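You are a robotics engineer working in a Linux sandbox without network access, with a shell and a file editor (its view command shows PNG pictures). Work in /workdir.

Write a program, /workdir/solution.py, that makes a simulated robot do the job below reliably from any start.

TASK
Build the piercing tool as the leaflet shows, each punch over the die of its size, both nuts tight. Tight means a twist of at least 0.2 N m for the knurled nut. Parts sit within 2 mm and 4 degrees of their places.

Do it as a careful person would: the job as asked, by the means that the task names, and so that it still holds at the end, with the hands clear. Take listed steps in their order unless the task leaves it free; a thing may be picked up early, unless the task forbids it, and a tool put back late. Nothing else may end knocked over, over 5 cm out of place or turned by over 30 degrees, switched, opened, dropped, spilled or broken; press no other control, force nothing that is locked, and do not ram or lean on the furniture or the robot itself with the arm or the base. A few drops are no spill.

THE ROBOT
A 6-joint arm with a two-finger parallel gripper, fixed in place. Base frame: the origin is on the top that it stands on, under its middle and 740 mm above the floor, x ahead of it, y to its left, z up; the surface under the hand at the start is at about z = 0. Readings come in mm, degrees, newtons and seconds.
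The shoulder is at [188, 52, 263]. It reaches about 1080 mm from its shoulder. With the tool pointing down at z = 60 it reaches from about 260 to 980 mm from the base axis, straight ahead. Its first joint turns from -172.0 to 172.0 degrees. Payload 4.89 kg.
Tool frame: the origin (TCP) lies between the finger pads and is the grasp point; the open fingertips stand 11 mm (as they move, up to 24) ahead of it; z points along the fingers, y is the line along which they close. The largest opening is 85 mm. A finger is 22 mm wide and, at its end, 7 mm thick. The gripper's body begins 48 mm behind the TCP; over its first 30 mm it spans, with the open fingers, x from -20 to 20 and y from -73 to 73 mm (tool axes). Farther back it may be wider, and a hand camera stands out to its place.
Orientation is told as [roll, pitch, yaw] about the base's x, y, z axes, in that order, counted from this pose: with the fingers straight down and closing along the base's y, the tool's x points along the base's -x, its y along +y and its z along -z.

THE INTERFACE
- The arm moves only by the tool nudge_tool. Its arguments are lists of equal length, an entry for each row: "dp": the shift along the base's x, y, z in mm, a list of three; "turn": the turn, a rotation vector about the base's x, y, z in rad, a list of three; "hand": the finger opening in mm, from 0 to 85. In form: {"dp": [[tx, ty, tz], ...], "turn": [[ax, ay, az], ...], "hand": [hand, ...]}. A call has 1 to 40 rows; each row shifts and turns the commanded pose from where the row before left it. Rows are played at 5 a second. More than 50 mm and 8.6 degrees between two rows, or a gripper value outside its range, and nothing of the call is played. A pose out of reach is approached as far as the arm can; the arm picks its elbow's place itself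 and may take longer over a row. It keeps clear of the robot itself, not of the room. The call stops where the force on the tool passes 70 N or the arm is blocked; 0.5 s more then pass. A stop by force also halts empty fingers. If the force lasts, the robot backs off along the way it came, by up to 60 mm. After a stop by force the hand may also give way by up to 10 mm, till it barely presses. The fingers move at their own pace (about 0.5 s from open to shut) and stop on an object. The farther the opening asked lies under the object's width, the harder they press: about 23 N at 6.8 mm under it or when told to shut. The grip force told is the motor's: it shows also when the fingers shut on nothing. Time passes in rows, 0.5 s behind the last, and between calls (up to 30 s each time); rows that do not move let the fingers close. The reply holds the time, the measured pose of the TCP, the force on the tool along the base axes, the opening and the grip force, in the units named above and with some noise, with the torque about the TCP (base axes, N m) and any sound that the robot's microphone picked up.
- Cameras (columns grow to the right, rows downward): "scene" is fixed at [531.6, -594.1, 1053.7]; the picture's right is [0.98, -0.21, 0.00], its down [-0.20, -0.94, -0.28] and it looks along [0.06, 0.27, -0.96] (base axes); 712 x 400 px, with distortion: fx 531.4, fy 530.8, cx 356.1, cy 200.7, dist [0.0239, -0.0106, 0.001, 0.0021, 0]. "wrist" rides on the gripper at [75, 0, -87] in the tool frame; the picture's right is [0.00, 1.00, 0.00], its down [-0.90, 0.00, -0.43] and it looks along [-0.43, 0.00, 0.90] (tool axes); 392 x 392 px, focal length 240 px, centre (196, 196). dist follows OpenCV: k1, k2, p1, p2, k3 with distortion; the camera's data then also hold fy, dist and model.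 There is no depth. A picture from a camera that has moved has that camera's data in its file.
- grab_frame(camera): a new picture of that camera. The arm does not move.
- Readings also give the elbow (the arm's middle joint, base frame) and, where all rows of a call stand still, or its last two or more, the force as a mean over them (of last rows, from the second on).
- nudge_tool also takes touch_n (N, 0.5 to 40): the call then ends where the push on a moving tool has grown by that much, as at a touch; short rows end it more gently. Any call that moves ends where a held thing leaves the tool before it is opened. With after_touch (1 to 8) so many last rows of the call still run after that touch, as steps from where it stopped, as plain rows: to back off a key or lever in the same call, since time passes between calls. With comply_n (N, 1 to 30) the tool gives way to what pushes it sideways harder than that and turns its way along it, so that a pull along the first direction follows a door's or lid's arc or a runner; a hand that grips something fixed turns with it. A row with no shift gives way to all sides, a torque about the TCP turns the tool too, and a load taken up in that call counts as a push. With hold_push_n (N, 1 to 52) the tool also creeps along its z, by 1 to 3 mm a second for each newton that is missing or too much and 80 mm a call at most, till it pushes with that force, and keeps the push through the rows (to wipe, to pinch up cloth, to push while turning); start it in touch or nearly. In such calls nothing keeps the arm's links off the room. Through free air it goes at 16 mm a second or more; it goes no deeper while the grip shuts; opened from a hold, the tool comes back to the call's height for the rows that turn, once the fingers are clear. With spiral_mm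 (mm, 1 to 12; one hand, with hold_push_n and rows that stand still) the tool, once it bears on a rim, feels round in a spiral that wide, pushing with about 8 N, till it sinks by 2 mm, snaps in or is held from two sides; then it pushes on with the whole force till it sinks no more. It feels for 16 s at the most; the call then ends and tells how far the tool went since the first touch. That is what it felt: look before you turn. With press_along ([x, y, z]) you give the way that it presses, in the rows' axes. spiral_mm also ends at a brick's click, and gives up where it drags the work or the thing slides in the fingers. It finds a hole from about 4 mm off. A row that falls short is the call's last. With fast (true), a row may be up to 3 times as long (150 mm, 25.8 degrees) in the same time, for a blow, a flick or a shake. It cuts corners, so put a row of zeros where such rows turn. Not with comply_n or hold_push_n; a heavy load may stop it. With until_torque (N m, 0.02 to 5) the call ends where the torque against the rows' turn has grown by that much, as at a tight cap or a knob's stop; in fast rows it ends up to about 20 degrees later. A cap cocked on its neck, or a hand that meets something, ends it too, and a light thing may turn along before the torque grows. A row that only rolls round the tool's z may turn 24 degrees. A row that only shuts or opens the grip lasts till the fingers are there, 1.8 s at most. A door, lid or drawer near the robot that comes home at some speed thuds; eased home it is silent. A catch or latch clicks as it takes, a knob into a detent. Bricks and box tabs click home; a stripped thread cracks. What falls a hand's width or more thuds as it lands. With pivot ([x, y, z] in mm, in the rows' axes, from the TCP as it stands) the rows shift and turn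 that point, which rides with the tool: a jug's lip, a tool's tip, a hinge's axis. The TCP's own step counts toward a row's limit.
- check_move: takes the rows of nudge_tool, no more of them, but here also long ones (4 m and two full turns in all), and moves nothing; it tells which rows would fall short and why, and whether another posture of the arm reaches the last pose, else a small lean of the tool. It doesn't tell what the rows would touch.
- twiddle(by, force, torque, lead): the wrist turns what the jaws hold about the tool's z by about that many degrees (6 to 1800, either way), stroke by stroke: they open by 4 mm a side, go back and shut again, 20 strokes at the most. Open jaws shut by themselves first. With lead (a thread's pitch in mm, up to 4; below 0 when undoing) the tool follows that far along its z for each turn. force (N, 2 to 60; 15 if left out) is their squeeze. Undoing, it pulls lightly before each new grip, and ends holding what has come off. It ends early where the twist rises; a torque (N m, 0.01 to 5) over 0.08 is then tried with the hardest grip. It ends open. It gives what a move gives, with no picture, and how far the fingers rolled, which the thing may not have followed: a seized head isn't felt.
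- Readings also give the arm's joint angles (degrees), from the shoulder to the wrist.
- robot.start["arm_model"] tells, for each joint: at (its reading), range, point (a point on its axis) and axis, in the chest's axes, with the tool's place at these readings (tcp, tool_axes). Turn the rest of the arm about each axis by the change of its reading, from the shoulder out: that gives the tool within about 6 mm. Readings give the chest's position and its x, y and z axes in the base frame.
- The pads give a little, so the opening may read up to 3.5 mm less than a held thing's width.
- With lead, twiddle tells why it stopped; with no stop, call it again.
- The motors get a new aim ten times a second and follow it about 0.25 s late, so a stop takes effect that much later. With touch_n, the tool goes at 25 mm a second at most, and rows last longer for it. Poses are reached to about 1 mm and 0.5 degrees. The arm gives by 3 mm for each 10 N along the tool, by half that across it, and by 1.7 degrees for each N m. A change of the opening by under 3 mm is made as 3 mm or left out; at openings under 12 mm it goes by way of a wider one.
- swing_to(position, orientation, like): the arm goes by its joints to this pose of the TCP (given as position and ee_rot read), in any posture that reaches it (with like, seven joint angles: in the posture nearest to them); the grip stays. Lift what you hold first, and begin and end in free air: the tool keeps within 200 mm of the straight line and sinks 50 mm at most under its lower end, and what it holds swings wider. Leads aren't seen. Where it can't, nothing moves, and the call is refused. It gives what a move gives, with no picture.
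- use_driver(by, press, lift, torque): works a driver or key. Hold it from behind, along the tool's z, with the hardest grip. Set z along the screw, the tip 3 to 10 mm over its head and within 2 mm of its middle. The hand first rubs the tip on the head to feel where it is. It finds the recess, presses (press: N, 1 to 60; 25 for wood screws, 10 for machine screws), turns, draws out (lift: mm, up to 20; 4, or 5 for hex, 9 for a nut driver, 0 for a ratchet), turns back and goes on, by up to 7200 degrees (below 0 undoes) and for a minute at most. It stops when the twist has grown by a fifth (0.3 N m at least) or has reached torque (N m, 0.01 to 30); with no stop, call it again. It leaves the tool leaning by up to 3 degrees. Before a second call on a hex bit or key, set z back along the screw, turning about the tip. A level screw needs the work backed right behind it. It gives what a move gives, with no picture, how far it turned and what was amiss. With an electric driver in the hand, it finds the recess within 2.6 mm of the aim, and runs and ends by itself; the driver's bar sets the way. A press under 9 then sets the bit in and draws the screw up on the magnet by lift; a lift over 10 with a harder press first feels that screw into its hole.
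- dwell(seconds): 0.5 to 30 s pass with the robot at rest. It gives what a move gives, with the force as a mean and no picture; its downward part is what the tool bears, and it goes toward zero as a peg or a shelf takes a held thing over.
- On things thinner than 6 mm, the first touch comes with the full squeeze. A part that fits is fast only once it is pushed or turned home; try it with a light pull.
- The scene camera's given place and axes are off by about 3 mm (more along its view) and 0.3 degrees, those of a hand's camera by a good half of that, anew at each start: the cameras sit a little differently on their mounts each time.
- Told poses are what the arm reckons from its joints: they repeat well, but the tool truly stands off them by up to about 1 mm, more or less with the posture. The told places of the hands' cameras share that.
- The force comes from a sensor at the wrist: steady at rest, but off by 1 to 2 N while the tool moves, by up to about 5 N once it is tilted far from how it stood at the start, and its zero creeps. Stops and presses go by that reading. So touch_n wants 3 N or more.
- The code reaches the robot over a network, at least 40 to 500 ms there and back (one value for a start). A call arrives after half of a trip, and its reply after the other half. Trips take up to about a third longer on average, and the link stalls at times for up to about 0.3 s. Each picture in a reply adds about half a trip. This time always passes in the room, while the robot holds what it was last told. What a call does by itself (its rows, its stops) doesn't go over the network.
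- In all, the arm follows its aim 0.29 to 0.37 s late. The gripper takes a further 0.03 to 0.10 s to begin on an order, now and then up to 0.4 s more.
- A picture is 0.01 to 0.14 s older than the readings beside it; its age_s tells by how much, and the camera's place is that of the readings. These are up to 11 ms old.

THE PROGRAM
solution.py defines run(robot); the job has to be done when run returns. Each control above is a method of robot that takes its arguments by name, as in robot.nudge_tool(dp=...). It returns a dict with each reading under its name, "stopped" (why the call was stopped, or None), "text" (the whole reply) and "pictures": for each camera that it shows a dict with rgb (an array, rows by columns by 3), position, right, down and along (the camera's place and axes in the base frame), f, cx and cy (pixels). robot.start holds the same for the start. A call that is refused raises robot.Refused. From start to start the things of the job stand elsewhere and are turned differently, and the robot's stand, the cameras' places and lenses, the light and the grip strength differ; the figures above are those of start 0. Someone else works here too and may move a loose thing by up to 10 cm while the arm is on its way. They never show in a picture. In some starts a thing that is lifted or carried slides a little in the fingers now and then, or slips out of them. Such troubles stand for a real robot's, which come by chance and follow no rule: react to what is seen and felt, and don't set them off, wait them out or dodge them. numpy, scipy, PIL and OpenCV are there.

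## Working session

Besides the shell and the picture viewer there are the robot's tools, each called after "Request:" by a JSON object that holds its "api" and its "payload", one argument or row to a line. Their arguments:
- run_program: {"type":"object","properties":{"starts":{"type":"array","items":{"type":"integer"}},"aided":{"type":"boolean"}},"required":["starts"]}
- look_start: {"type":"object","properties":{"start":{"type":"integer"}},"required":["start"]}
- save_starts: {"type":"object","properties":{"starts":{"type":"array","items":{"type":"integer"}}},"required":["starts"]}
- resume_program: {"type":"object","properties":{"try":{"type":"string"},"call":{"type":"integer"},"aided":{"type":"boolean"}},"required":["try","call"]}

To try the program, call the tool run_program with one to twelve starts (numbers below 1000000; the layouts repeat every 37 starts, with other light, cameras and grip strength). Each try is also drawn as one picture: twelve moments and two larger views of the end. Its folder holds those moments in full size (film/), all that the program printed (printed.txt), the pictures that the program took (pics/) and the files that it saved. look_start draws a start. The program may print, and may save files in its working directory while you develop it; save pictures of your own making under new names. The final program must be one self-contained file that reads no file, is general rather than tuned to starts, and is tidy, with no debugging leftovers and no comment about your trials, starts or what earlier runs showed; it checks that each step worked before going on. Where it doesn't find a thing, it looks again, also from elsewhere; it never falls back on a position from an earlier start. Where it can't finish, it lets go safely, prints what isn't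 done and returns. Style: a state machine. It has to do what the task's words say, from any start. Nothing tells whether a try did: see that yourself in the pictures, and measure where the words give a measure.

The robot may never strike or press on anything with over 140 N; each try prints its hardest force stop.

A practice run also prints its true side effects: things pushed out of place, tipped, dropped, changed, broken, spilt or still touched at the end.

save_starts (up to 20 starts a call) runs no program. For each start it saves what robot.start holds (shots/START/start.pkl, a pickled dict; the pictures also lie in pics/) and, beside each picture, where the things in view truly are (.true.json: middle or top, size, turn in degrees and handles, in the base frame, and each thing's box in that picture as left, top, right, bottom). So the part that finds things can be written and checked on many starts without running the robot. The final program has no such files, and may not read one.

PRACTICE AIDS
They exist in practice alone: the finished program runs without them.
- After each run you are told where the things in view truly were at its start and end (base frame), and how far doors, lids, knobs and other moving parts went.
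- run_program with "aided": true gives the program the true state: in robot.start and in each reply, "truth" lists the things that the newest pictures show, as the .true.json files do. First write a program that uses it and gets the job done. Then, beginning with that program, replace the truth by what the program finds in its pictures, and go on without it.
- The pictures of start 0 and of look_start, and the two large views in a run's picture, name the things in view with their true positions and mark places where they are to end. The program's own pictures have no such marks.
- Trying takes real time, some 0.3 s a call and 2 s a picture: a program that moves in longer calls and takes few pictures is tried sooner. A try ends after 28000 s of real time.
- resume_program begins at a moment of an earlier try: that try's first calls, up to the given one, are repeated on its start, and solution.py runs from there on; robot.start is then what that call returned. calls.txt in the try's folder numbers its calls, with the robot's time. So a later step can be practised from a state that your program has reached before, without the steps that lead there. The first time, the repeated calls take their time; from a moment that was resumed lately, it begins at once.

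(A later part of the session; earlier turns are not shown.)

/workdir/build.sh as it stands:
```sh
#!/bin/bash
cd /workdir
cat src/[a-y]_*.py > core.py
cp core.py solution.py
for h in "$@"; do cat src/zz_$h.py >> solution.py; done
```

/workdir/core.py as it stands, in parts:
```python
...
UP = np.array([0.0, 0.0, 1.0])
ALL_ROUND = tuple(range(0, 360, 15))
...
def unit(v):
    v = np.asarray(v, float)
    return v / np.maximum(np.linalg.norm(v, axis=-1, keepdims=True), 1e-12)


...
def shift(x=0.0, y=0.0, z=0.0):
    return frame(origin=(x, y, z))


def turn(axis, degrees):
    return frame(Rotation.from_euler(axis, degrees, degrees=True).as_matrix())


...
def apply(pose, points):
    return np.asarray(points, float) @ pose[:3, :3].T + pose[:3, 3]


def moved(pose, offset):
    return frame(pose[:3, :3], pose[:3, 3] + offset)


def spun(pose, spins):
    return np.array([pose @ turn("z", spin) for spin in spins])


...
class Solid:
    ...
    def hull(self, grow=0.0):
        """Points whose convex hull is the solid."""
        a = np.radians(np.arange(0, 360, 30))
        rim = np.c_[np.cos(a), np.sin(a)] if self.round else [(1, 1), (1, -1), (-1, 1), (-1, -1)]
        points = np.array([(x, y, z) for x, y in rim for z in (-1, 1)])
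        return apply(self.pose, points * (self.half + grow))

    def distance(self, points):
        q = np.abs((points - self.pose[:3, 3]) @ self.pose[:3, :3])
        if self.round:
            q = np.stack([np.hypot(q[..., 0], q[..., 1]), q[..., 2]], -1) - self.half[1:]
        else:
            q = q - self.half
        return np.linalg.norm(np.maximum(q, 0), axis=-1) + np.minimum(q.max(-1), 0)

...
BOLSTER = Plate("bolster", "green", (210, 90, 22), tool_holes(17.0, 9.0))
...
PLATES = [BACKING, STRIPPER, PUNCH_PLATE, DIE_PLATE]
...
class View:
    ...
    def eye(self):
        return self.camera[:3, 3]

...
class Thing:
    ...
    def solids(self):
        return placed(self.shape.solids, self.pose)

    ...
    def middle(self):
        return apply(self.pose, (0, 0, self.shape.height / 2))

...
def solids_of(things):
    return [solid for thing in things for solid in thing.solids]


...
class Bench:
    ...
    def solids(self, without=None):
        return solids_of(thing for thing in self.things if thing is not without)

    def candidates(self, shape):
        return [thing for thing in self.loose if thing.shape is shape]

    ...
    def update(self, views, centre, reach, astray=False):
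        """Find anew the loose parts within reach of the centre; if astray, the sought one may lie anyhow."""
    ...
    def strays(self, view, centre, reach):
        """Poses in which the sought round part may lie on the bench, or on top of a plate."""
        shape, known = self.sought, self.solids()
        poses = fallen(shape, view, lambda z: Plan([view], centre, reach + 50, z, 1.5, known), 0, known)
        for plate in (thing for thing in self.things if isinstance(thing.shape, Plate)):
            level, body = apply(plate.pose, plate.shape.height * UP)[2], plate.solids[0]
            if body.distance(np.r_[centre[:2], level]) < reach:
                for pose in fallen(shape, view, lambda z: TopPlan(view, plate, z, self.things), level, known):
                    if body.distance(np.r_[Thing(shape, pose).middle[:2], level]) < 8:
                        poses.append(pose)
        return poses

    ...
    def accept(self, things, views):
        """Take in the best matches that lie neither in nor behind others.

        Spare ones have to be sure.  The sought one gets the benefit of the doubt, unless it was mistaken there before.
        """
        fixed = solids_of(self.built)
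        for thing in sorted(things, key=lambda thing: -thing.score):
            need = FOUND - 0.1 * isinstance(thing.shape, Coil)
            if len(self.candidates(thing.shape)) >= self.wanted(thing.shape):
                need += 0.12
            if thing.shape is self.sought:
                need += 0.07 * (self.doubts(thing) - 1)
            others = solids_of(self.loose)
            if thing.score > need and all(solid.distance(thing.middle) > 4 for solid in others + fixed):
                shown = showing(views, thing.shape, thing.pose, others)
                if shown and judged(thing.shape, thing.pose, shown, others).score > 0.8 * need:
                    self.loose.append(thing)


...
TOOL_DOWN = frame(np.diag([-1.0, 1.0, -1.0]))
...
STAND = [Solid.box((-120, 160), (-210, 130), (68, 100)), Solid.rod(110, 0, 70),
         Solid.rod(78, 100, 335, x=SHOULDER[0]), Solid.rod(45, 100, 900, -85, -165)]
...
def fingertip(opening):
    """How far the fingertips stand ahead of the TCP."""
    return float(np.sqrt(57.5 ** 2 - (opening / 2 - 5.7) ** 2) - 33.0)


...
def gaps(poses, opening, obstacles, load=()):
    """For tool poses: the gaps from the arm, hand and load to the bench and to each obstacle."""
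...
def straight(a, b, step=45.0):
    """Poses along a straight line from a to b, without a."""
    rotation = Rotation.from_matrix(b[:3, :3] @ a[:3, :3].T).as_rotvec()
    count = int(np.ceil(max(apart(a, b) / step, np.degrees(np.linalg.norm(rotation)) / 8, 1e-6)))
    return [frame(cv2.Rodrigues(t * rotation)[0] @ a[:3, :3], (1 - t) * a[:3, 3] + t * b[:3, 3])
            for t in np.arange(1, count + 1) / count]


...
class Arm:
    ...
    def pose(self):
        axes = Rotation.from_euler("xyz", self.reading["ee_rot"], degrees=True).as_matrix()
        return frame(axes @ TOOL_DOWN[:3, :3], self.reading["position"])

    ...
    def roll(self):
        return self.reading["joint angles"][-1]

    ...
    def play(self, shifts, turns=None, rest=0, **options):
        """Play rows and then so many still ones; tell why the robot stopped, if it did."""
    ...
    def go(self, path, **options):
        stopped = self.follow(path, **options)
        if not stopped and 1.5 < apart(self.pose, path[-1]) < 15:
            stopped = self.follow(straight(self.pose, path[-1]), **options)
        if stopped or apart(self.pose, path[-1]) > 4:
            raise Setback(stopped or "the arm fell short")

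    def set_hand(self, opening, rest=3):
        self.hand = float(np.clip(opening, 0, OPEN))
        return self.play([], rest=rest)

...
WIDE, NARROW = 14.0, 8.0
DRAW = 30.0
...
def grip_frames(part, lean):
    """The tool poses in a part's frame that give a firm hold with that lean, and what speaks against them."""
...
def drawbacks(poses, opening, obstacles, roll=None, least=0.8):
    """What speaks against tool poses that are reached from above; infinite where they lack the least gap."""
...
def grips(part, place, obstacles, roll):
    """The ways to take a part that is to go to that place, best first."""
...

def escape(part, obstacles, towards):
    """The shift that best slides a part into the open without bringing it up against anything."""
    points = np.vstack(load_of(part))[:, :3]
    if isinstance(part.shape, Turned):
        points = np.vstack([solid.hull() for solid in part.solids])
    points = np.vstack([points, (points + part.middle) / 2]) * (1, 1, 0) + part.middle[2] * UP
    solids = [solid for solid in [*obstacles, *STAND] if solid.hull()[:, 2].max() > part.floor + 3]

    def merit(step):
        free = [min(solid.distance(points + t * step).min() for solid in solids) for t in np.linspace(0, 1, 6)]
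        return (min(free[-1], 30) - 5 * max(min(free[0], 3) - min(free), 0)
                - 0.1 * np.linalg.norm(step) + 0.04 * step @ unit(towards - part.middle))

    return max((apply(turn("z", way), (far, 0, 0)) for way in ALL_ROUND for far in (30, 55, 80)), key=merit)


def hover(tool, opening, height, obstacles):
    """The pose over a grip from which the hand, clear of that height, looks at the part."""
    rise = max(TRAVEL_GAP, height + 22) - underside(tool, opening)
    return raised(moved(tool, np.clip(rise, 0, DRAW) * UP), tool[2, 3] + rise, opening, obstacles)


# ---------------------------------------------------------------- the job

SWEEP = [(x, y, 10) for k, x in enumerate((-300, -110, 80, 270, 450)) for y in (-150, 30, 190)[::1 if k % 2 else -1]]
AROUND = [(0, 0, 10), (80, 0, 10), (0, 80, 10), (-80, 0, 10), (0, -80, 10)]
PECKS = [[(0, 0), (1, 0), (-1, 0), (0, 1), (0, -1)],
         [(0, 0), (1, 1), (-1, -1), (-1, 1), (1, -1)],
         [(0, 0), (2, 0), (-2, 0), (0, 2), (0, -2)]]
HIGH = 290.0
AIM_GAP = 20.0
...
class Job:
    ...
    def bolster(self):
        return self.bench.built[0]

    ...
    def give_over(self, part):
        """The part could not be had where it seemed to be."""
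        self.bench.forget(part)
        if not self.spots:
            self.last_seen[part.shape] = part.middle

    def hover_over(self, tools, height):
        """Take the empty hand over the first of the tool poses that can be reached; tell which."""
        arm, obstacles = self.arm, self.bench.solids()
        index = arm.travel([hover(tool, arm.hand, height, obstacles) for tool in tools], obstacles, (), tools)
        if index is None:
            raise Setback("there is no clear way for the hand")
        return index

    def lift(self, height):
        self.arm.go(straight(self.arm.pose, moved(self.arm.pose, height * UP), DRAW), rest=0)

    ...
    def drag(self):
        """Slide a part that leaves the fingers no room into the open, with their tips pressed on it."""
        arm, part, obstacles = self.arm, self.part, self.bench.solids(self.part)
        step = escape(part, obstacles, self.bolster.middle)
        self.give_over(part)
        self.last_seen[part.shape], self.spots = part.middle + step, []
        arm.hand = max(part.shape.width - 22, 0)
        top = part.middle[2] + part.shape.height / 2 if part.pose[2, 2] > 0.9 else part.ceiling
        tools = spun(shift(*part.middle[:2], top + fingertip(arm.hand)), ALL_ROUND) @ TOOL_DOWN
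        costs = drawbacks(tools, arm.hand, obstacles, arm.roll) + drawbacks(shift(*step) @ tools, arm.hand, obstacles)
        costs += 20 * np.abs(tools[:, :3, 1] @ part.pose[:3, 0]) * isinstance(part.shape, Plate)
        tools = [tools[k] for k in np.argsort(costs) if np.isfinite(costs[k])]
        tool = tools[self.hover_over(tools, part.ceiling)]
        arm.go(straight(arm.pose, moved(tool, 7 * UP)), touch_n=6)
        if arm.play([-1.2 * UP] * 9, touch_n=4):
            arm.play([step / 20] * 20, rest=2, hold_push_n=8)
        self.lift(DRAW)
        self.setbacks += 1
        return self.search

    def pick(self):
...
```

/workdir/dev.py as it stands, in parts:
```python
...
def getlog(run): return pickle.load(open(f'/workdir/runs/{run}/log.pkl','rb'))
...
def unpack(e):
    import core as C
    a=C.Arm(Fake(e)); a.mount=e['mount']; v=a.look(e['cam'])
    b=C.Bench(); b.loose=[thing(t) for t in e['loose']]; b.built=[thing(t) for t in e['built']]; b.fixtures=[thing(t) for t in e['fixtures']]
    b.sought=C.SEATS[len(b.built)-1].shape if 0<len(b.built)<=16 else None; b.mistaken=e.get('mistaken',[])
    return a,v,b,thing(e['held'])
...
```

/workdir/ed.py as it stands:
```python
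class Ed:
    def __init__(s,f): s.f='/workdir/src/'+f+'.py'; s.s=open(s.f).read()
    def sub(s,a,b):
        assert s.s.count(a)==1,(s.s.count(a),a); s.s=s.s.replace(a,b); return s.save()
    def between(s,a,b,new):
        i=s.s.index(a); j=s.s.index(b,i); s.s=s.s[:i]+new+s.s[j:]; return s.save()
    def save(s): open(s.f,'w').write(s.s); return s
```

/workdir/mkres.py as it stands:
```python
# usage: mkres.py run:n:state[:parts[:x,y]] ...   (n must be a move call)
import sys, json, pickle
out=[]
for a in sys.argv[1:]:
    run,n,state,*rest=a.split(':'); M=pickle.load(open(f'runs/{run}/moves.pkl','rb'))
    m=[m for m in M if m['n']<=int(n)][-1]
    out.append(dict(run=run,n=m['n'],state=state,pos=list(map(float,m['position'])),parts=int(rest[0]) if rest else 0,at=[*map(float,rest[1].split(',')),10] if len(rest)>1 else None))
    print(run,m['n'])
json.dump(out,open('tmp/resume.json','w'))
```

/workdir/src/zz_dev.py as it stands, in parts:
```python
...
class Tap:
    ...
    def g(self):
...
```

```bash
cd /workdir && cut -c1-190 runs/023_start17/trace.txt; echo; cut -c1-170 runs/024_start23/trace.txt | grep -v "search.* -$" | grep -v recover | head -40; echo; cut -c1-190 runs/025_start32/trace.txt
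```

```text
  search #215-218 [(array([ 270.4, -446.1,   14.2]), 0.84, 'err [-285.6  -41.1    9.2] tilt 0.9/0'), (array([ 556.7, -405.1,    5.1]), np.float64(0.94), 'err [ 0.7 -0.1  0.1] tilt 0.3/0')]
  !! sight #220-221 t=337.2: the stripper plate is not as it was 
  recover #221-223 
  !! approach #223-223 t=340.4: the stripper plate is out of reach 
  recover #223-225 
  search #225-228 [(array([ 557.1, -405.1,    4.7]), np.float64(0.93), 'err [ 1.1 -0.1 -0.3] tilt 0.1/0'), (array([ 513.3, -404.2,   13.8]), np.float64(0.54), 'err [-42.7   0.8   8.8] tilt 1
  !! drag #228-228 t=349.2: there is no clear way for the hand 
  recover #228-230 
  !! approach #230-230 t=356.9: the stripper plate is out of reach 
  recover #230-232 
  search #232-235 [(array([ 556.7, -405. ,    5.2]), np.float64(0.96), 'err [0.7 0.  0.2] tilt 0.2/0')]
  !! approach #235-235 t=366.5: the stripper plate is out of reach 
  recover #235-237 
  search #237-240 [(array([ 557.2, -404.9,    4.6]), np.float64(0.92), 'err [ 1.2  0.1 -0.4] tilt 0.3/0')]
      #243 nudge [6] pos [556.9, -404.9, 41.3] F [0.5, -0.5, 0.4] o 24.4 g 0.1  |  
      #244 nudge [4] pos [557.0, -405.2, 33.7] F [0.8, -0.5, 0.6] o 24.4 g 0.1  | stopped in row 9: touch 
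      #245 nudge [8] pos [610.8, -419.0, 33.7] F [-4.7, 1.1, 9.0] o 24.4 g 0.7  |  
  drag #240-247 
  search #247-251 [(array([ 607.8, -418.1,    5. ]), np.float64(0.96), 'err [-0.2 -0.1 -0. ] tilt 0.1/0')]
  sight #253-254 [ 608.3 -418.     0.7] 0.91 err [ 0.3 -0.   0.7] tilt 0.4/0 lean 0 cost 3.9
  aim #257-260 held 0.71 d [0.3 0.2 0.6] 0.2 err [ 1.   0.7 -0.1] tilt 0.1/1 | [bolster 0.38 [ 550.1 -329.5   -0.1]]
      #263 nudge [7] pos [550.3, -329.6, 57.6] F [0.8, -0.2, -4.8] o 46.0 g 25.1  | stopped in row 25: touch 
  insert #260-263 short 0.2
  check #266-267 [plate 0.94 [ 550.1 -329.8   31. ]] [bolster 0.83 [ 550.3 -329.7   -0.1]] err [ 0.1  0.2 -0. ] tilt 0.0/0

  search #174-177 [(array([ 892. , -265.8,    8.5]), np.float64(0.59), 'err [-0.   1.2  0.5] tilt 90.0/90')]
  !! approach #177-177 t=239.2: the medium die bush is out of reach 
  search #179-182 [(array([ 951.1, -249.4,   34.6]), np.float64(0.57), 'err [59.1 17.6 26.6] tilt 90.0/90')]
  !! sight #184-185 t=252.7: the medium die bush is not as it was 
  search #187-190 [(array([ 891.9, -266.4,    8.5]), np.float64(0.63), 'err [-0.1  0.6  0.5] tilt 90.0/90')]
  !! drag #190-190 t=260.5: there is no clear way for the hand 
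  search #192-195 [(array([ 891.9, -266.6,    8.5]), np.float64(0.65), 'err [-0.1  0.4  0.5] tilt 90.0/90')]
  !! approach #195-195 t=268.8: the medium die bush is out of reach 
  search #206-209 [(array([ 892.4, -266.4,    8.5]), np.float64(0.58), 'err [0.4 0.6 0.5] tilt 90.0/90')]
  !! drag #209-209 t=290.8: there is no clear way for the hand 
  search #217-220 [(array([ 892. , -266. ,    8.5]), np.float64(0.65), 'err [-0.   1.   0.5] tilt 90.0/90'), (array([ 800.9, -237.6,   34.6]), np.float64(0.51), 'err [-91
  !! sight #222-223 t=317.9: the medium die bush is not as it was 
  !! approach #225-225 t=322.1: the medium die bush is out of reach 
  search #242-245 [(array([ 948.6, -233.3,   34.6]), np.float64(0.41), 'err [56.6 33.7 26.6] tilt 90.0/90')]
  !! sight #247-248 t=358.7: the medium die bush is not as it was 
  search #256-259 [(array([ 507.4, -296.3,   30.5]), np.float64(0.36), 'err [-384.6  -29.3   22.5] tilt 90.0/90')]
  !! sight #262-263 t=393.9: the medium die bush is not as it was 
  !! search #289-292 t=462.7: the medium die bush is not to be seen [bush 0.00 [ 547.9 -329.6   14. ]]
  search #301-304 [(array([ 892.7, -262.9,   34.6]), np.float64(0.41), 'err [ 0.7  4.1 26.6] tilt 0.0/90')]
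  !! sight #306-307 t=496.8: the medium die bush is not as it was 
      check would fall short: row 4, 5 (row 4: the arm would meet the robot's body; short by 17.0 mm and 5.0 degrees; no clear posture reaches the last 
      check would fall short: row 3, 4 (row 3: the arm would meet the robot's body; short by 27.0 mm and 4.0 degrees; no clear posture reaches the last 
      check would fall short: row 6, 7 (row 6: the arm would meet the robot's body; short by 8.0 mm and 4.0 degrees; no clear posture reaches the last p
  !! search #364-367 t=607.6: the medium die bush is not to be seen [bush 0.00 [ 547.9 -329.6   14. ]]
  search #375-378 [(array([ 759.2, -237.5,   34.6]), np.float64(0.41), 'err [-132.8   29.5   26.6] tilt 0.0/90')]
  !! sight #380-381 t=630.7: the medium die bush is not as it was 
  search #400-403 [(array([ 947.9, -220.5,   34.6]), np.float64(0.37), 'err [55.9 46.5 26.6] tilt 90.0/90')]
  !! sight #405-406 t=677.7: the medium die bush is not as it was 
  !! sight #410-411 t=686.0: the medium die bush is not as it was 
  !! search #445-448 t=754.1: the medium die bush is not to be seen [bush 0.00 [ 547.9 -329.6   14. ]]
  give_up #448-449 

  search #104-107 [(array([ 555.1, -345.4,    8. ]), np.float64(0.4), 'err [116.1 -37.4   0. ] tilt 90.0/90')]
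  !! sight #109-110 t=149.3: the guide pillar is not as it was 
  recover #110-112 
  search #112-115 [(array([ 439.4, -307.3,    8. ]), np.float64(0.4), 'err [ 0.4  0.7 -0. ] tilt 90.0/90')]
  sight #117-118 [ 437.6 -350.8    8. ] 0.36 err [-0.9  0.7 -0. ] tilt 90.0/90 lean 0 cost 16.0
  aim #121-124 held 0.64 d [ 0.4 -0.2  0.3] 0.3 err [ 0.1  0.1 -0.1] tilt 0.6/179 | [bolster 0.00 [ 330.5 -549.7   -0.1]]
      #127 nudge [7] pos [347.8, -482.1, 74.6] F [-4.2, -0.6, 5.8] o 15.6 g 30.9  | stopped in row 19: touch 
  insert #124-127 short 0.0
  check #130-134 [pillar 0.00 [ 330.5 -477.7    3.9]] [pillar 0.91 [ 330.1 -477.6    3.9]] [bolster 0.90 [ 330.1 -549.4   -0.1]] 
```

```bash
cd /workdir && cat > tmp/d1.py <<'EOF'
from dev import *; from core import *
np.set_printoptions(precision=1,suppress=True,linewidth=200)
e=[e for e in getlog('024_start23') if e['n']==177][0]
a,v,b,h=unpack(e); b.update([v],np.array([892,-265,10.]),140,True)
p=b.candidates(b.sought)[0]; print(p.pose, [ (t.shape.name,t.middle) for t in b.things if np.linalg.norm(t.middle-p.middle)<120])
place=b.built[0].pose@shift(-1.9,0,14)
G=grips(p,place,b.solids(p),0); print(len(G),[(g.cost,g.direct) for g in G[:5]])
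spins=p.pose@p.shape.twins; spins=spins[np.abs(spins[:,2,1])<0.14]; print(len(spins))
obs=b.solids(p)+p.solids
for lean in (55,-55,90,-90):
    for tool,c in grip_frames(p,lean):
        T=gaps(spins@tool,p.shape.width+NARROW,obs)
        print(lean,c,[(round(r.min(),1),int(r.argmin())) for r in T if np.isfinite(r.min())],len(obs))
EOF
PYTHONPATH=. python3 tmp/d1.py
```

```text
Traceback (most recent call last):
  File "/workdir/tmp/d1.py", line 1, in <module>
    from dev import *; from core import *
    ^^^^^^^^^^^^^^^^^
  File "/workdir/dev.py", line 1, in <module>
    import numpy as np, cv2, json, pickle
ModuleNotFoundError: No module named 'cv2'
```

```bash
cd /workdir && cat > py <<'EOF'
#!/bin/bash
PYTHONPATH=/workdir:$PYTHONPATH exec python3 "$@"
EOF
chmod +x py; ./py tmp/d1.py
```

```text
[[  -0.    -0.1   -1.   900.5]
 [   0.    -1.     0.1 -266.2]
 [  -1.     0.     0.     8.5]
 [   0.     0.     0.     1. ]] [('holder', array([ 840.2, -239. ,   13.1])), ('small punch', array([ 884.5, -239.1,   30.6])), ('die spring', array([ 842.3, -309.7,   15. ])), ('medium die bush', array([ 892. , -265.8,    8.5]))]
0 []
4
55 2.25 [(np.float64(-17.5), 2)] 30
55 1 [(np.float64(-17.1), 2)] 30
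55 3.0 [(np.float64(-15.2), 2)] 30
-55 2.25 [(np.float64(-17.5), 2)] 30
-55 1 [(np.float64(-17.1), 2)] 30
-55 3.0 [(np.float64(-15.2), 2)] 30
90 0.5 [(np.float64(-16.8), 2), (np.float64(-16.2), 2)] 30
90 2.5 [(np.float64(-17.4), 2), (np.float64(-16.2), 2)] 30
90 1 [(np.float64(-16.8), 2), (np.float64(-16.7), 2)] 30
90 3 [(np.float64(-17.1), 2), (np.float64(-16.7), 2)] 30
-90 0.5 [(np.float64(-16.8), 2), (np.float64(-16.2), 2)] 30
-90 2.5 [(np.float64(-17.4), 2), (np.float64(-16.2), 2)] 30
-90 1 [(np.float64(-16.8), 2), (np.float64(-16.7), 2)] 30
-90 3 [(np.float64(-17.1), 2), (np.float64(-16.7), 2)] 30
```

```bash
cd /workdir && cat > tmp/e2.py <<'EOF'
from ed import Ed
g=Ed('e_grips')
g.between("def escape(","def hover(tool",'''def escape(part, obstacles, towards):
    """The shift that best slides a part into the open; a lying round one has to go along its axis."""
    rim = np.vstack([solid.hull() for solid in part.solids])
    points = np.vstack([rim, *((rim + np.roll(rim, k, 0)) / 2 for k in range(1, 8))])
    points[:, 2] = part.middle[2]
    solids = [solid for solid in [*obstacles, *STAND] if solid.hull()[:, 2].max() > part.floor + 3]

    def merit(step):
        free = [min(solid.distance(points + t * step).min() for solid in solids) for t in np.linspace(0, 1, 9)]
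        return (min(free[-1], 30) - 3 * max(min(free[0], 3) - min(free), 0)
                - 0.1 * np.linalg.norm(step) + 0.04 * step @ unit(towards - part.middle))

    lying = abs(part.pose[2, 2]) < 0.5
    ahead, ways = (unit(part.pose[:3, 2] * (1, 1, 0)), (0, 180)) if lying else (np.eye(3)[0], ALL_ROUND)
    return max((apply(turn("z", way), far * ahead) for way in ways for far in (30, 55, 80, 110, 140)), key=merit)


def presses(part, opening, step, obstacles, roll):
    """Tool poses with the fingertips on top of a part, from which they can make that step; best first."""
    top = part.middle[2] + part.shape.height / 2 if part.pose[2, 2] > 0.9 else part.ceiling
    spins = spun(shift(*part.middle[:2], top + fingertip(opening)), ALL_ROUND) @ TOOL_DOWN
    tools = np.vstack([spins @ shift(offset) for offset in (0, 4, 7)])
    costs = drawbacks(tools, opening, obstacles, roll) + drawbacks(shift(*step) @ tools, opening, obstacles)
    costs += np.linalg.norm((tools[:, :3, 3] - part.middle)[:, :2], axis=1)
    if isinstance(part.shape, Plate):
        costs += 20 * np.abs(tools[:, :3, 1] @ part.pose[:3, 0])
    return [tools[k] for k in np.argsort(costs) if np.isfinite(costs[k])]


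''')
j=Ed('f_job')
j.between("        top = part.middle[2] + part.shape.height / 2 if","        tool = tools[self.hover_over(tools, part.ceiling)]","        tools = presses(part, arm.hand, step, obstacles, arm.roll)\n")
j.sub("arm.play([step / 20] * 20, rest=2, hold_push_n=8)","arm.play([step / 30] * 30, rest=2, hold_push_n=8)")
c=Ed('c_bench')
c.sub('''        fixed = solids_of(self.built)
        for thing in sorted(things, key=lambda thing: -thing.score):
''','''        fixed, known = solids_of(self.built), len(self.loose)
        for thing in sorted(things, key=lambda thing: -thing.score):
            if isinstance(thing.shape, Plate) and any(other.shape is thing.shape for other in self.loose[known:]):
                continue
''')
EOF
./py tmp/e2.py && ./build.sh dev resume
```

```text
(no output)
```

Request:
{"api": "resume_program", "payload": {
  "try": "022_start23",
  "call": 174,
  "aided": true
}}

```text
start 23: the program ran to its end; ended at 690 s after 215 calls; force stops 0; side effects: none; picture: runs/026_start23/film.png
truly, at the start (base frame, mm): guide pillar middle [750.0, -240.0, 48.0], turned 0.0 degrees; guide pillar middle [795.0, -240.0, 48.0], turned 0.0 degrees; small die bush middle [588.0, -411.0, 9.0], turned 117.0 degrees; medium die bush middle [934.0, -515.0, 9.0], turned -81.0 degrees; large die bush middle [489.0, -457.0, 9.0], turned -51.0 degrees; die plate middle [270.0, -298.0, 15.0], turned 0.0 degrees; stripper plate middle [270.0, -446.0, 15.0], turned 0.0 degrees; die spring middle [842.0, -311.0, 15.0], turned 115.0 degrees; die spring middle [723.0, -384.0, 15.0], turned -140.0 degrees; punch plate middle [343.0, -222.0, 28.0], turned 9.0 degrees; small punch middle [885.0, -240.0, 31.0], turned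 0.0 degrees; medium punch middle [702.0, -438.0, 27.0], turned -159.0 degrees; large punch middle [693.0, -208.0, 27.0], turned -93.0 degrees; backing plate middle [270.0, -372.0, 15.0], turned 0.0 degrees; knurled nut middle [566.0, -466.0, 9.0], turned 148.0 degrees; knurled nut middle [656.0, -451.0, 9.0], turned 89.0 degrees
truly, at the end (base frame, mm): guide pillar middle [622.0, -330.0, 48.0], turned -6.0 degrees; guide pillar middle [478.0, -330.0, 48.0], turned -29.0 degrees; small die bush middle [505.0, -298.0, 29.0], turned -115.0 degrees; medium die bush middle [892.0, -267.0, 8.0], turned -96.0 degrees; large die bush middle [489.0, -457.0, 9.0], turned -51.0 degrees; die plate middle [270.0, -298.0, 15.0], turned 0.0 degrees; stripper plate middle [270.0, -446.0, 15.0], turned 0.0 degrees; die spring middle [842.0, -311.0, 15.0], turned 115.0 degrees; die spring middle [723.0, -384.0, 15.0], turned -140.0 degrees; punch plate middle [343.0, -222.0, 28.0], turned 9.0 degrees; medium punch middle [702.0, -438.0, 27.0], turned -159.0 degrees; large punch middle [693.0, -208.0, 27.0], turned -93.0 degrees; backing plate middle [270.0, -372.0, 15.0], turned 0.0 degrees; knurled nut middle [566.0, -466.0, 9.0], turned 148.0 degrees; knurled nut middle [656.0, -451.0, 9.0], turned 89.0 degrees
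approach: the medium die bush is out of reach
sight: the medium die bush is not as it was
sight: the medium die bush is not as it was
drag: there is no clear way for the hand
sight: the medium die bush is not as it was
sight: the medium die bush is not as it was
approach: the medium die bush is out of reach
sight: the medium die bush is not as it was
sight: the medium die bush is not as it was
search: the medium die bush is not to be seen
sight: the medium die bush is not as it was
drag: there is no clear way for the hand
sight: the medium die bush is not as it was
sight: the medium die bush is not as it was
sight: the medium die bush is not as it was
search: the medium die bush is not to be seen
Not done: medium die bush, large die bush, die plate, stripper plate, die spring, die spring, punch plate, small punch, medium punch, large punch, backing plate, knurled nut, knurled nut, tightening the nuts
```

```bash
cd /workdir && cut -c1-210 runs/026_start23/trace.txt | grep -v "search.* -$" | grep -v recover | head -14; cat >> tmp/d1.py <<'EOF'
print('---')
step=escape(p,b.solids(p),b.built[0].middle); print(step)
T=presses(p,0,step,b.solids(p),0); print(len(T))
spins = spun(shift(*p.middle[:2], p.ceiling + fingertip(0)), ALL_ROUND) @ TOOL_DOWN
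for off in (0,4,7): print(off,[(round(r.min(),1),int(r.argmin())) for r in gaps(spins@shift(off),0,b.solids(p))][::2])
print([ (k,s.pose[:3,3],s.half) for k,s in enumerate(b.solids(p))][:6])
EOF
./py tmp/d1.py | sed -n '/---/,$p' | sed 's/np.float64//g'
```

```text
  search #174-177 [(array([ 892. , -265.8,    8.5]), np.float64(0.57), 'err [-0.   1.2  0.5] tilt 90.0/90')]
  !! approach #177-177 t=239.2: the medium die bush is out of reach 
  search #179-182 [(array([ 951.2, -249.5,   34.6]), np.float64(0.56), 'err [59.2 17.5 26.6] tilt 90.0/90')]
  !! sight #184-185 t=252.6: the medium die bush is not as it was 
  search #187-190 [(array([ 891.9, -266.4,    8.5]), np.float64(0.61), 'err [-0.1  0.6  0.5] tilt 90.0/90'), (array([ 758. , -236.1,   34.6]), np.float64(0.52), 'err [-134.    30.9   26.6] tilt 0.0/90')]
  !! sight #192-193 t=264.7: the medium die bush is not as it was 
  !! drag #195-195 t=268.8: there is no clear way for the hand 
  search #197-200 [(array([ 948.1, -249.4,   34.6]), np.float64(0.55), 'err [56.1 17.6 26.6] tilt 90.0/90')]
  !! sight #202-203 t=281.4: the medium die bush is not as it was 
  !! sight #207-208 t=289.6: the medium die bush is not as it was 
  search #218-221 [(array([ 892.1, -266.3,    8.5]), np.float64(0.58), 'err [0.1 0.7 0.5] tilt 90.0/90')]
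  !! approach #221-221 t=322.3: the medium die bush is out of reach 
  search #264-268 [(array([ 264.2, -245.9,    8.5]), np.float64(0.44), 'err [-627.8   21.1    0.5] tilt 90.0/90')]
  !! sight #271-272 t=434.6: the medium die bush is not as it was 
---
[109.8  -6.    0. ]
0
0 [((-1.7), 2), ((-3.2), 2), ((-4.5), 2), ((-2.2), 2), ((-4.5), 2), ((-inf), 0), ((-1.7), 2), ((-3.2), 2), ((-4.5), 2), ((-2.2), 2), ((-4.5), 2), ((-3.4), 23)]
4 [((-1.7), 2), ((-1.2), 2), ((-1.0), 2), ((1.8), 2), ((-1.0), 2), ((-inf), 0), ((-1.7), 2), ((-5.2), 2), ((-8.0), 2), ((-6.2), 2), ((-8.0), 2), ((-5.2), 2)]
7 [((-1.7), 2), ((-1.0), 23), ((1.3), 23), ((4.8), 2), ((1.6), 2), ((-inf), 0), ((-1.7), 2), ((-6.7), 2), ((-9.1), 2), ((-9.1), 2), ((-9.1), 2), ((-6.7), 2)]
[(0, array([523.5, -54.6, 132.6]), array([210. , 148.5,   2. ])), (1, array([521.1, -30.9,   1. ]), array([210.,  95.,   1.])), (2, array([ 840.2, -239. ,   13.1]), array([105.,  18.,  13.])), (3, array([ 840.2, -239. ,    2.6]), array([118. ,  18. ,   2.5])), (4, array([ 324.3, -334.9,    5. ]), array([145.,   6.,   5.])), (5, array([ 216.3, -334.8,    5. ]), array([145.,   6.,   5.]))]
```

```bash
cd /workdir && cat > tmp/e2.py <<'EOF'
from ed import Ed
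g=Ed('e_grips')
g.sub('''def escape(part, obstacles, towards):
    """The shift that best slides a part into the open; a lying round one has to go along its axis."""''','''def escapes(part, obstacles, towards):
    """The shifts that slide a part into the open, best first; a lying round one has to go along its axis."""''')
g.sub('''    return max((apply(turn("z", way), far * ahead) for way in ways for far in (30, 55, 80, 110, 140)), key=merit)
''','''    steps = [apply(turn("z", way), far * ahead) for way in ways for far in (30, 55, 80, 110, 140)]
    return sorted(steps, key=merit, reverse=True)
''')
j=Ed('f_job')
j.between("        step = escape(part","        arm.go(straight(arm.pose, moved(tool, 7","""        self.give_over(part)
        arm.hand = max(part.shape.width - 22, 0)
        options = [(tool, step) for step in escapes(part, obstacles, self.bolster.middle)[:8]
                   for tool in presses(part, arm.hand, step, obstacles, arm.roll)[:3]]
        tool, step = options[self.hover_over([tool for tool, _ in options], part.ceiling)]
        self.last_seen[part.shape], self.spots = part.middle + step, []
""")
c=Ed('c_bench')
c.sub("if isinstance(thing.shape, Plate)):\n            level","if thing.shape in (BOLSTER, *PLATES)):\n            level")
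EOF
./py tmp/e2.py && ./build.sh dev resume
```

```text
(no output)
```

Request:
{"api": "resume_program", "payload": {
  "try": "022_start23",
  "call": 174,
  "aided": true
}}

```text
start 23: the program ran to its end; ended at 777 s after 263 calls; force stops 0; side effects: none; picture: runs/027_start23/film.png
truly, at the start (base frame, mm): guide pillar middle [750.0, -240.0, 48.0], turned 0.0 degrees; guide pillar middle [795.0, -240.0, 48.0], turned 0.0 degrees; small die bush middle [588.0, -411.0, 9.0], turned 117.0 degrees; medium die bush middle [934.0, -515.0, 9.0], turned -81.0 degrees; large die bush middle [489.0, -457.0, 9.0], turned -51.0 degrees; die plate middle [270.0, -298.0, 15.0], turned 0.0 degrees; stripper plate middle [270.0, -446.0, 15.0], turned 0.0 degrees; die spring middle [842.0, -311.0, 15.0], turned 115.0 degrees; die spring middle [723.0, -384.0, 15.0], turned -140.0 degrees; punch plate middle [343.0, -222.0, 28.0], turned 9.0 degrees; small punch middle [885.0, -240.0, 31.0], turned 0.0 degrees; medium punch middle [702.0, -438.0, 27.0], turned -159.0 degrees; large punch middle [693.0, -208.0, 27.0], turned -93.0 degrees; backing plate middle [270.0, -372.0, 15.0], turned 0.0 degrees; knurled nut middle [566.0, -466.0, 9.0], turned 148.0 degrees; knurled nut middle [656.0, -451.0, 9.0], turned 89.0 degrees
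truly, at the end (base frame, mm): guide pillar middle [622.0, -330.0, 48.0], turned -6.0 degrees; guide pillar middle [478.0, -330.0, 48.0], turned -29.0 degrees; small die bush middle [505.0, -298.0, 29.0], turned -115.0 degrees; medium die bush middle [924.0, -271.0, 8.0], turned -96.0 degrees; large die bush middle [489.0, -457.0, 9.0], turned -51.0 degrees; die plate middle [270.0, -298.0, 15.0], turned 0.0 degrees; stripper plate middle [270.0, -446.0, 15.0], turned 0.0 degrees; die spring middle [842.0, -311.0, 15.0], turned 115.0 degrees; die spring middle [723.0, -384.0, 15.0], turned -140.0 degrees; punch plate middle [343.0, -222.0, 28.0], turned 9.0 degrees; medium punch middle [702.0, -438.0, 27.0], turned -159.0 degrees; large punch middle [693.0, -208.0, 27.0], turned -93.0 degrees; backing plate middle [270.0, -372.0, 15.0], turned 0.0 degrees; knurled nut middle [566.0, -466.0, 9.0], turned 148.0 degrees; knurled nut middle [656.0, -451.0, 9.0], turned 89.0 degrees
approach: the medium die bush is out of reach
approach: the medium die bush is out of reach
drag: there is no clear way for the hand
approach: the medium die bush is out of reach
sight: the medium die bush is not as it was
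search: the medium die bush is not to be seen
approach: the medium die bush is out of reach
search: the medium die bush is not to be seen
approach: the medium die bush is out of reach
search: the medium die bush is not to be seen
Not done: medium die bush, large die bush, die plate, stripper plate, die spring, die spring, punch plate, small punch, medium punch, large punch, backing plate, knurled nut, knurled nut, tightening the nuts
```

```bash
cd /workdir && cut -c1-210 runs/027_start23/trace.txt | grep -v "search.* -$" | grep -v recover | head -30
```

```text
  search #174-177 [(array([ 892.1, -265.7,    8.5]), np.float64(0.64), 'err [0.1 1.3 0.5] tilt 90.0/90')]
  !! approach #177-177 t=239.3: the medium die bush is out of reach 
  search #179-182 [(array([ 891.3, -265.7,    8.5]), np.float64(0.45), 'err [-0.7  1.3  0.5] tilt 90.0/90')]
      #187 nudge [6] pos [891.3, -272.8, 48.3] F [0.5, 0.1, 0.6] o 0.0 g 35.2  |  
      #188 nudge [4] pos [891.6, -272.6, 40.7] F [0.5, 0.2, 1.1] o 0.0 g 33.9  | stopped in row 9: touch 
      #189 nudge [8] pos [921.9, -273.6, 40.6] F [-2.6, 0.2, 8.0] o 0.0 g 34.2  |  
  drag #182-191 
  search #191-194 [(array([ 922.4, -266.2,    8.5]), np.float64(0.63), 'err [0.4 1.8 0.5] tilt 90.0/90')]
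  !! approach #194-194 t=282.0: the medium die bush is out of reach 
  search #196-199 [(array([ 922. , -266.8,    8.5]), np.float64(0.48), 'err [0.  1.2 0.5] tilt 90.0/90')]
  !! drag #199-199 t=288.7: there is no clear way for the hand 
  search #207-210 [(array([ 922.3, -266.3,    8.5]), np.float64(0.6), 'err [0.3 1.7 0.5] tilt 90.0/90')]
  !! approach #210-210 t=306.9: the medium die bush is out of reach 
  search #240-244 [(array([ 502.6, -300.2,   30.5]), np.float64(0.39), 'err [-419.4  -32.2   22.5] tilt 90.0/90')]
  !! sight #246-247 t=382.0: the medium die bush is not as it was 
  !! search #263-266 t=431.8: the medium die bush is not to be seen [bush 0.00 [ 547.9 -329.6   14. ]]
  search #281-284 [(array([ 922.1, -267.5,    8.5]), np.float64(0.6), 'err [0.1 0.5 0.5] tilt 90.0/90')]
      #287 nudge [6] pos [921.8, -274.3, 48.2] F [0.1, 0.3, 0.4] o 0.0 g 29.8  |  
      #288 nudge [4] pos [922.0, -274.3, 40.8] F [0.8, -0.2, 0.7] o 0.0 g 29.2  | stopped in row 9: touch 
      #289 nudge [8] pos [893.8, -272.7, 40.7] F [2.9, -0.9, 9.3] o 0.0 g 34.4  |  
  drag #284-291 
  search #295-298 [(array([ 896.1, -265.6,    8.5]), np.float64(0.56), 'err [1.1 1.4 0.5] tilt 90.0/90')]
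  !! approach #298-298 t=505.6: the medium die bush is out of reach 
  !! search #355-358 t=617.5: the medium die bush is not to be seen [bush 0.00 [ 547.9 -329.6   14. ]]
  search #360-363 [(array([ 895.4, -265.7,    8.5]), np.float64(0.63), 'err [0.4 1.3 0.5] tilt 90.0/90')]
      #366 nudge [6] pos [895.5, -272.9, 48.0] F [0.0, 0.3, 0.1] o 0.0 g 35.3  |  
      #367 nudge [4] pos [895.5, -272.6, 40.7] F [0.4, 0.3, 1.4] o 0.0 g 35.7  | stopped in row 9: touch 
      #368 nudge [8] pos [924.5, -276.4, 40.6] F [-2.7, 0.4, 7.5] o 0.0 g 33.9  |  
  drag #363-370 
  search #370-373 [(array([ 924.4, -269.5,    8.5]), np.float64(0.63), 'err [0.4 1.5 0.5] tilt 90.0/90')]
```

```bash
cd /workdir && cat > tmp/e2.py <<'EOF'
from ed import Ed
g=Ed('e_grips')
g.between("def escapes(","def hover(tool",'''def by_ends(part):
    """Whether a part lies on its side and is short enough to be pinched by its ends."""
    return abs(part.pose[2, 2]) < 0.8 and isinstance(part.shape, Turned) and part.shape.height < 60


def escapes(part, obstacles, towards):
    """The shifts that slide a part into the open, best first; a long round one has to go along its axis."""
    rim = np.vstack([solid.hull() for solid in part.solids])
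    points = np.vstack([rim, *((rim + np.roll(rim, k, 0)) / 2 for k in range(1, 8))])
    points[:, 2] = part.middle[2]
    solids = [solid for solid in [*obstacles, *STAND] if solid.hull()[:, 2].max() > part.floor + 3]

    def merit(step):
        way, far = np.linspace(0, 1, 9), np.linalg.norm(step)
        free = np.array([min(solid.distance(points + t * step).min() for solid in solids) for t in way])
        rubbing = min(free[0], 3) - (free + 0.05 * far * way).min()
        return min(free[-1], 30) - 3 * max(rubbing, 0) - 0.1 * far + 0.04 * step @ unit(towards - part.middle)

    rolls = abs(part.pose[2, 2]) < 0.5 and not by_ends(part)
    ahead, ways = (unit(part.pose[:3, 2] * (1, 1, 0)), (0, 180)) if rolls else (np.eye(3)[0], ALL_ROUND)
    steps = [apply(turn("z", way), far * ahead) for way in ways for far in (30, 55, 80, 110, 140)]
    return sorted(steps, key=merit, reverse=True)


def drags(part, opening, step, obstacles, roll):
    """Tool poses that make that step with the fingertips on top of a part, or at its ends; best first."""
    if by_ends(part):
        level, across = part.floor + 2, part.pose[:3, 2]
    else:
        level = part.middle[2] + part.shape.height / 2 if part.pose[2, 2] > 0.9 else part.ceiling
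        across = part.pose[:3, 1]
    spins = shift(*part.middle[:2], level + fingertip(opening)) @ turn("z", np.degrees(np.arctan2(-across[0], across[1])))
    spins = spun(spins, (0, 180) if by_ends(part) or isinstance(part.shape, Plate) else ALL_ROUND) @ TOOL_DOWN
    tools = np.vstack([spins @ shift(offset) for offset in (0, 4, -4, 7, -7)])
    costs = drawbacks(tools, opening, obstacles, roll) + drawbacks(shift(*step) @ tools, opening, obstacles)
    costs += np.linalg.norm((tools[:, :3, 3] - part.middle)[:, :2], axis=1)
    return [tools[k] for k in np.argsort(costs) if np.isfinite(costs[k])]


''')
j=Ed('f_job')
j.between("    def drag(self):","    def pick(self):",'''    def drag(self):
        """Slide a part that leaves no room for a proper grip into the open."""
        arm, part, obstacles = self.arm, self.part, self.bench.solids(self.part)
        self.give_over(part)
        arm.hand = opening = part.shape.height + WIDE if by_ends(part) else max(part.shape.width - 22, 0)
        options = [(tool, step) for step in escapes(part, obstacles, self.bolster.middle)[:8]
                   for tool in drags(part, opening, step, obstacles, arm.roll)[:3]]
        tool, step = options[self.hover_over([tool for tool, _ in options], part.ceiling)]
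        self.last_seen[part.shape], self.spots = part.middle + step, []
        arm.go(straight(arm.pose, moved(tool, 7 * UP)), touch_n=6)
        touched = arm.play([-1.2 * UP] * (5 if by_ends(part) else 9), touch_n=4)
        if by_ends(part):
            arm.set_hand(part.shape.height - 12, rest=4)
            arm.play([step / 10] * 10, rest=1, touch_n=10)
            arm.set_hand(opening)
        elif touched:
            arm.play([step / 30] * 30, rest=2, hold_push_n=8)
        self.lift(DRAW)
        self.setbacks += 1
        return self.search

''')
EOF
./py tmp/e2.py && ./build.sh dev resume
```

```text
(no output)
```

Request:
{"api": "resume_program", "payload": {
  "try": "022_start23",
  "call": 174,
  "aided": true
}}

```text
start 23: the program ran to its end; ended at 374 s after 73 calls; force stops 0; side effects: none; picture: runs/028_start23/film.png
truly, at the start (base frame, mm): guide pillar middle [750.0, -240.0, 48.0], turned 0.0 degrees; guide pillar middle [795.0, -240.0, 48.0], turned 0.0 degrees; small die bush middle [588.0, -411.0, 9.0], turned 117.0 degrees; medium die bush middle [934.0, -515.0, 9.0], turned -81.0 degrees; large die bush middle [489.0, -457.0, 9.0], turned -51.0 degrees; die plate middle [270.0, -298.0, 15.0], turned 0.0 degrees; stripper plate middle [270.0, -446.0, 15.0], turned 0.0 degrees; die spring middle [842.0, -311.0, 15.0], turned 115.0 degrees; die spring middle [723.0, -384.0, 15.0], turned -140.0 degrees; punch plate middle [343.0, -222.0, 28.0], turned 9.0 degrees; small punch middle [885.0, -240.0, 31.0], turned 0.0 degrees; medium punch middle [702.0, -438.0, 27.0], turned -159.0 degrees; large punch middle [693.0, -208.0, 27.0], turned -93.0 degrees; backing plate middle [270.0, -372.0, 15.0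], turned 0.0 degrees; knurled nut middle [566.0, -466.0, 9.0], turned 148.0 degrees; knurled nut middle [656.0, -451.0, 9.0], turned 89.0 degrees
truly, at the end (base frame, mm): guide pillar middle [622.0, -330.0, 48.0], turned -6.0 degrees; guide pillar middle [478.0, -330.0, 48.0], turned -29.0 degrees; small die bush middle [505.0, -298.0, 29.0], turned -115.0 degrees; medium die bush middle [548.0, -330.0, 23.0], turned 39.0 degrees; large die bush middle [489.0, -457.0, 9.0], turned -51.0 degrees; die plate middle [270.0, -298.0, 15.0], turned 0.0 degrees; stripper plate middle [270.0, -446.0, 15.0], turned 0.0 degrees; die spring middle [842.0, -311.0, 15.0], turned 115.0 degrees; die spring middle [723.0, -384.0, 15.0], turned -140.0 degrees; punch plate middle [343.0, -222.0, 28.0], turned 9.0 degrees; medium punch middle [702.0, -438.0, 27.0], turned -159.0 degrees; large punch middle [693.0, -208.0, 27.0], turned -93.0 degrees; backing plate middle [270.0, -372.0, 15.0], turned 0.0 degrees; knurled nut middle [566.0, -466.0, 9.0], turned 148.0 degrees; knurled nut middle [656.0, -451.0, 9.0], turned 89.0 degrees; tool bolster middle [550.0, -330.0, 11.0], turned 0.0 degrees
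approach: the medium die bush is out of reach
sight: the medium die bush is not as it was
```

```bash
cd /workdir && cut -c1-210 runs/028_start23/trace.txt | grep -v "search.* -$" | grep -v recover | head -30
```

```text
  search #174-177 [(array([ 892. , -266. ,    8.5]), np.float64(0.61), 'err [0.  1.  0.5] tilt 90.0/90')]
  !! approach #177-177 t=239.2: the medium die bush is out of reach 
  search #182-185 [(array([ 892.2, -266. ,    8.5]), np.float64(0.63), 'err [0.2 1.  0.5] tilt 90.0/90')]
      #188 nudge [6] pos [891.9, -273.4, 33.6] F [0.0, 0.1, 1.1] o 31.3 g 0.0  |  
      #189 nudge [4] pos [891.7, -273.3, 27.2] F [1.1, 0.1, 0.6] o 31.3 g 0.0  |  
      #191 nudge [10] pos [900.0, -302.2, 27.1] F [0.5, 0.8, 0.5] o 17.2 g 44.2  |  
  drag #185-193 
  search #193-196 [(array([ 899.5, -295.6,    8.5]), np.float64(0.55), 'err [-0.5  1.4  0.5] tilt 90.0/90')]
  sight #198-199 [ 907.7 -296.1    8.5] 0.63 err [-0.8  0.9  0.5] tilt 90.0/90 lean 0 cost 66.2
      #208 nudge [4] pos [621.2, -199.8, 26.6] F [0.9, 0.2, 1.6] o 16.3 g 43.8  | stopped in row 20: touch 
  stage #202-211 
  !! sight #213-214 t=305.7: the medium die bush is not as it was 
  sight #218-219 [ 619.4 -199.8    8.5] 0.43 err [0.9 0.2 0.5] tilt 90.0/90 lean 35 cost 37.8
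      #228 nudge [4] pos [572.0, -204.5, 24.0] F [0.2, -1.1, 1.1] o 16.8 g 43.5  | stopped in row 20: touch 
  stage #222-231 
  sight #233-234 [ 589.2 -200.    -0. ] 0.72  lean 0 cost 2.3
  aim #237-240 held 0.65 d [0.1 0.  0.3] 0.2 err [-0.3 -0.1 -0.5] tilt 0.3/180 | [bolster 0.77 [ 549.7 -329.8   -0. ]]
      #243 nudge [7] pos [547.7, -329.6, 47.7] F [0.3, 0.3, 1.5] o 16.8 g 43.7  | stopped in row 13: touch 
  insert #240-243 short -0.0
  check #246-247 [bush 0.73 [ 547.9 -329.7   14. ]] [bolster 0.78 [ 549.8 -329.5   -0. ]] err [-0.1  0.3 -0.5] tilt 0.0/180
```

```bash
cd /workdir && ./build.sh dev quick drop
```

```text
(no output)
```

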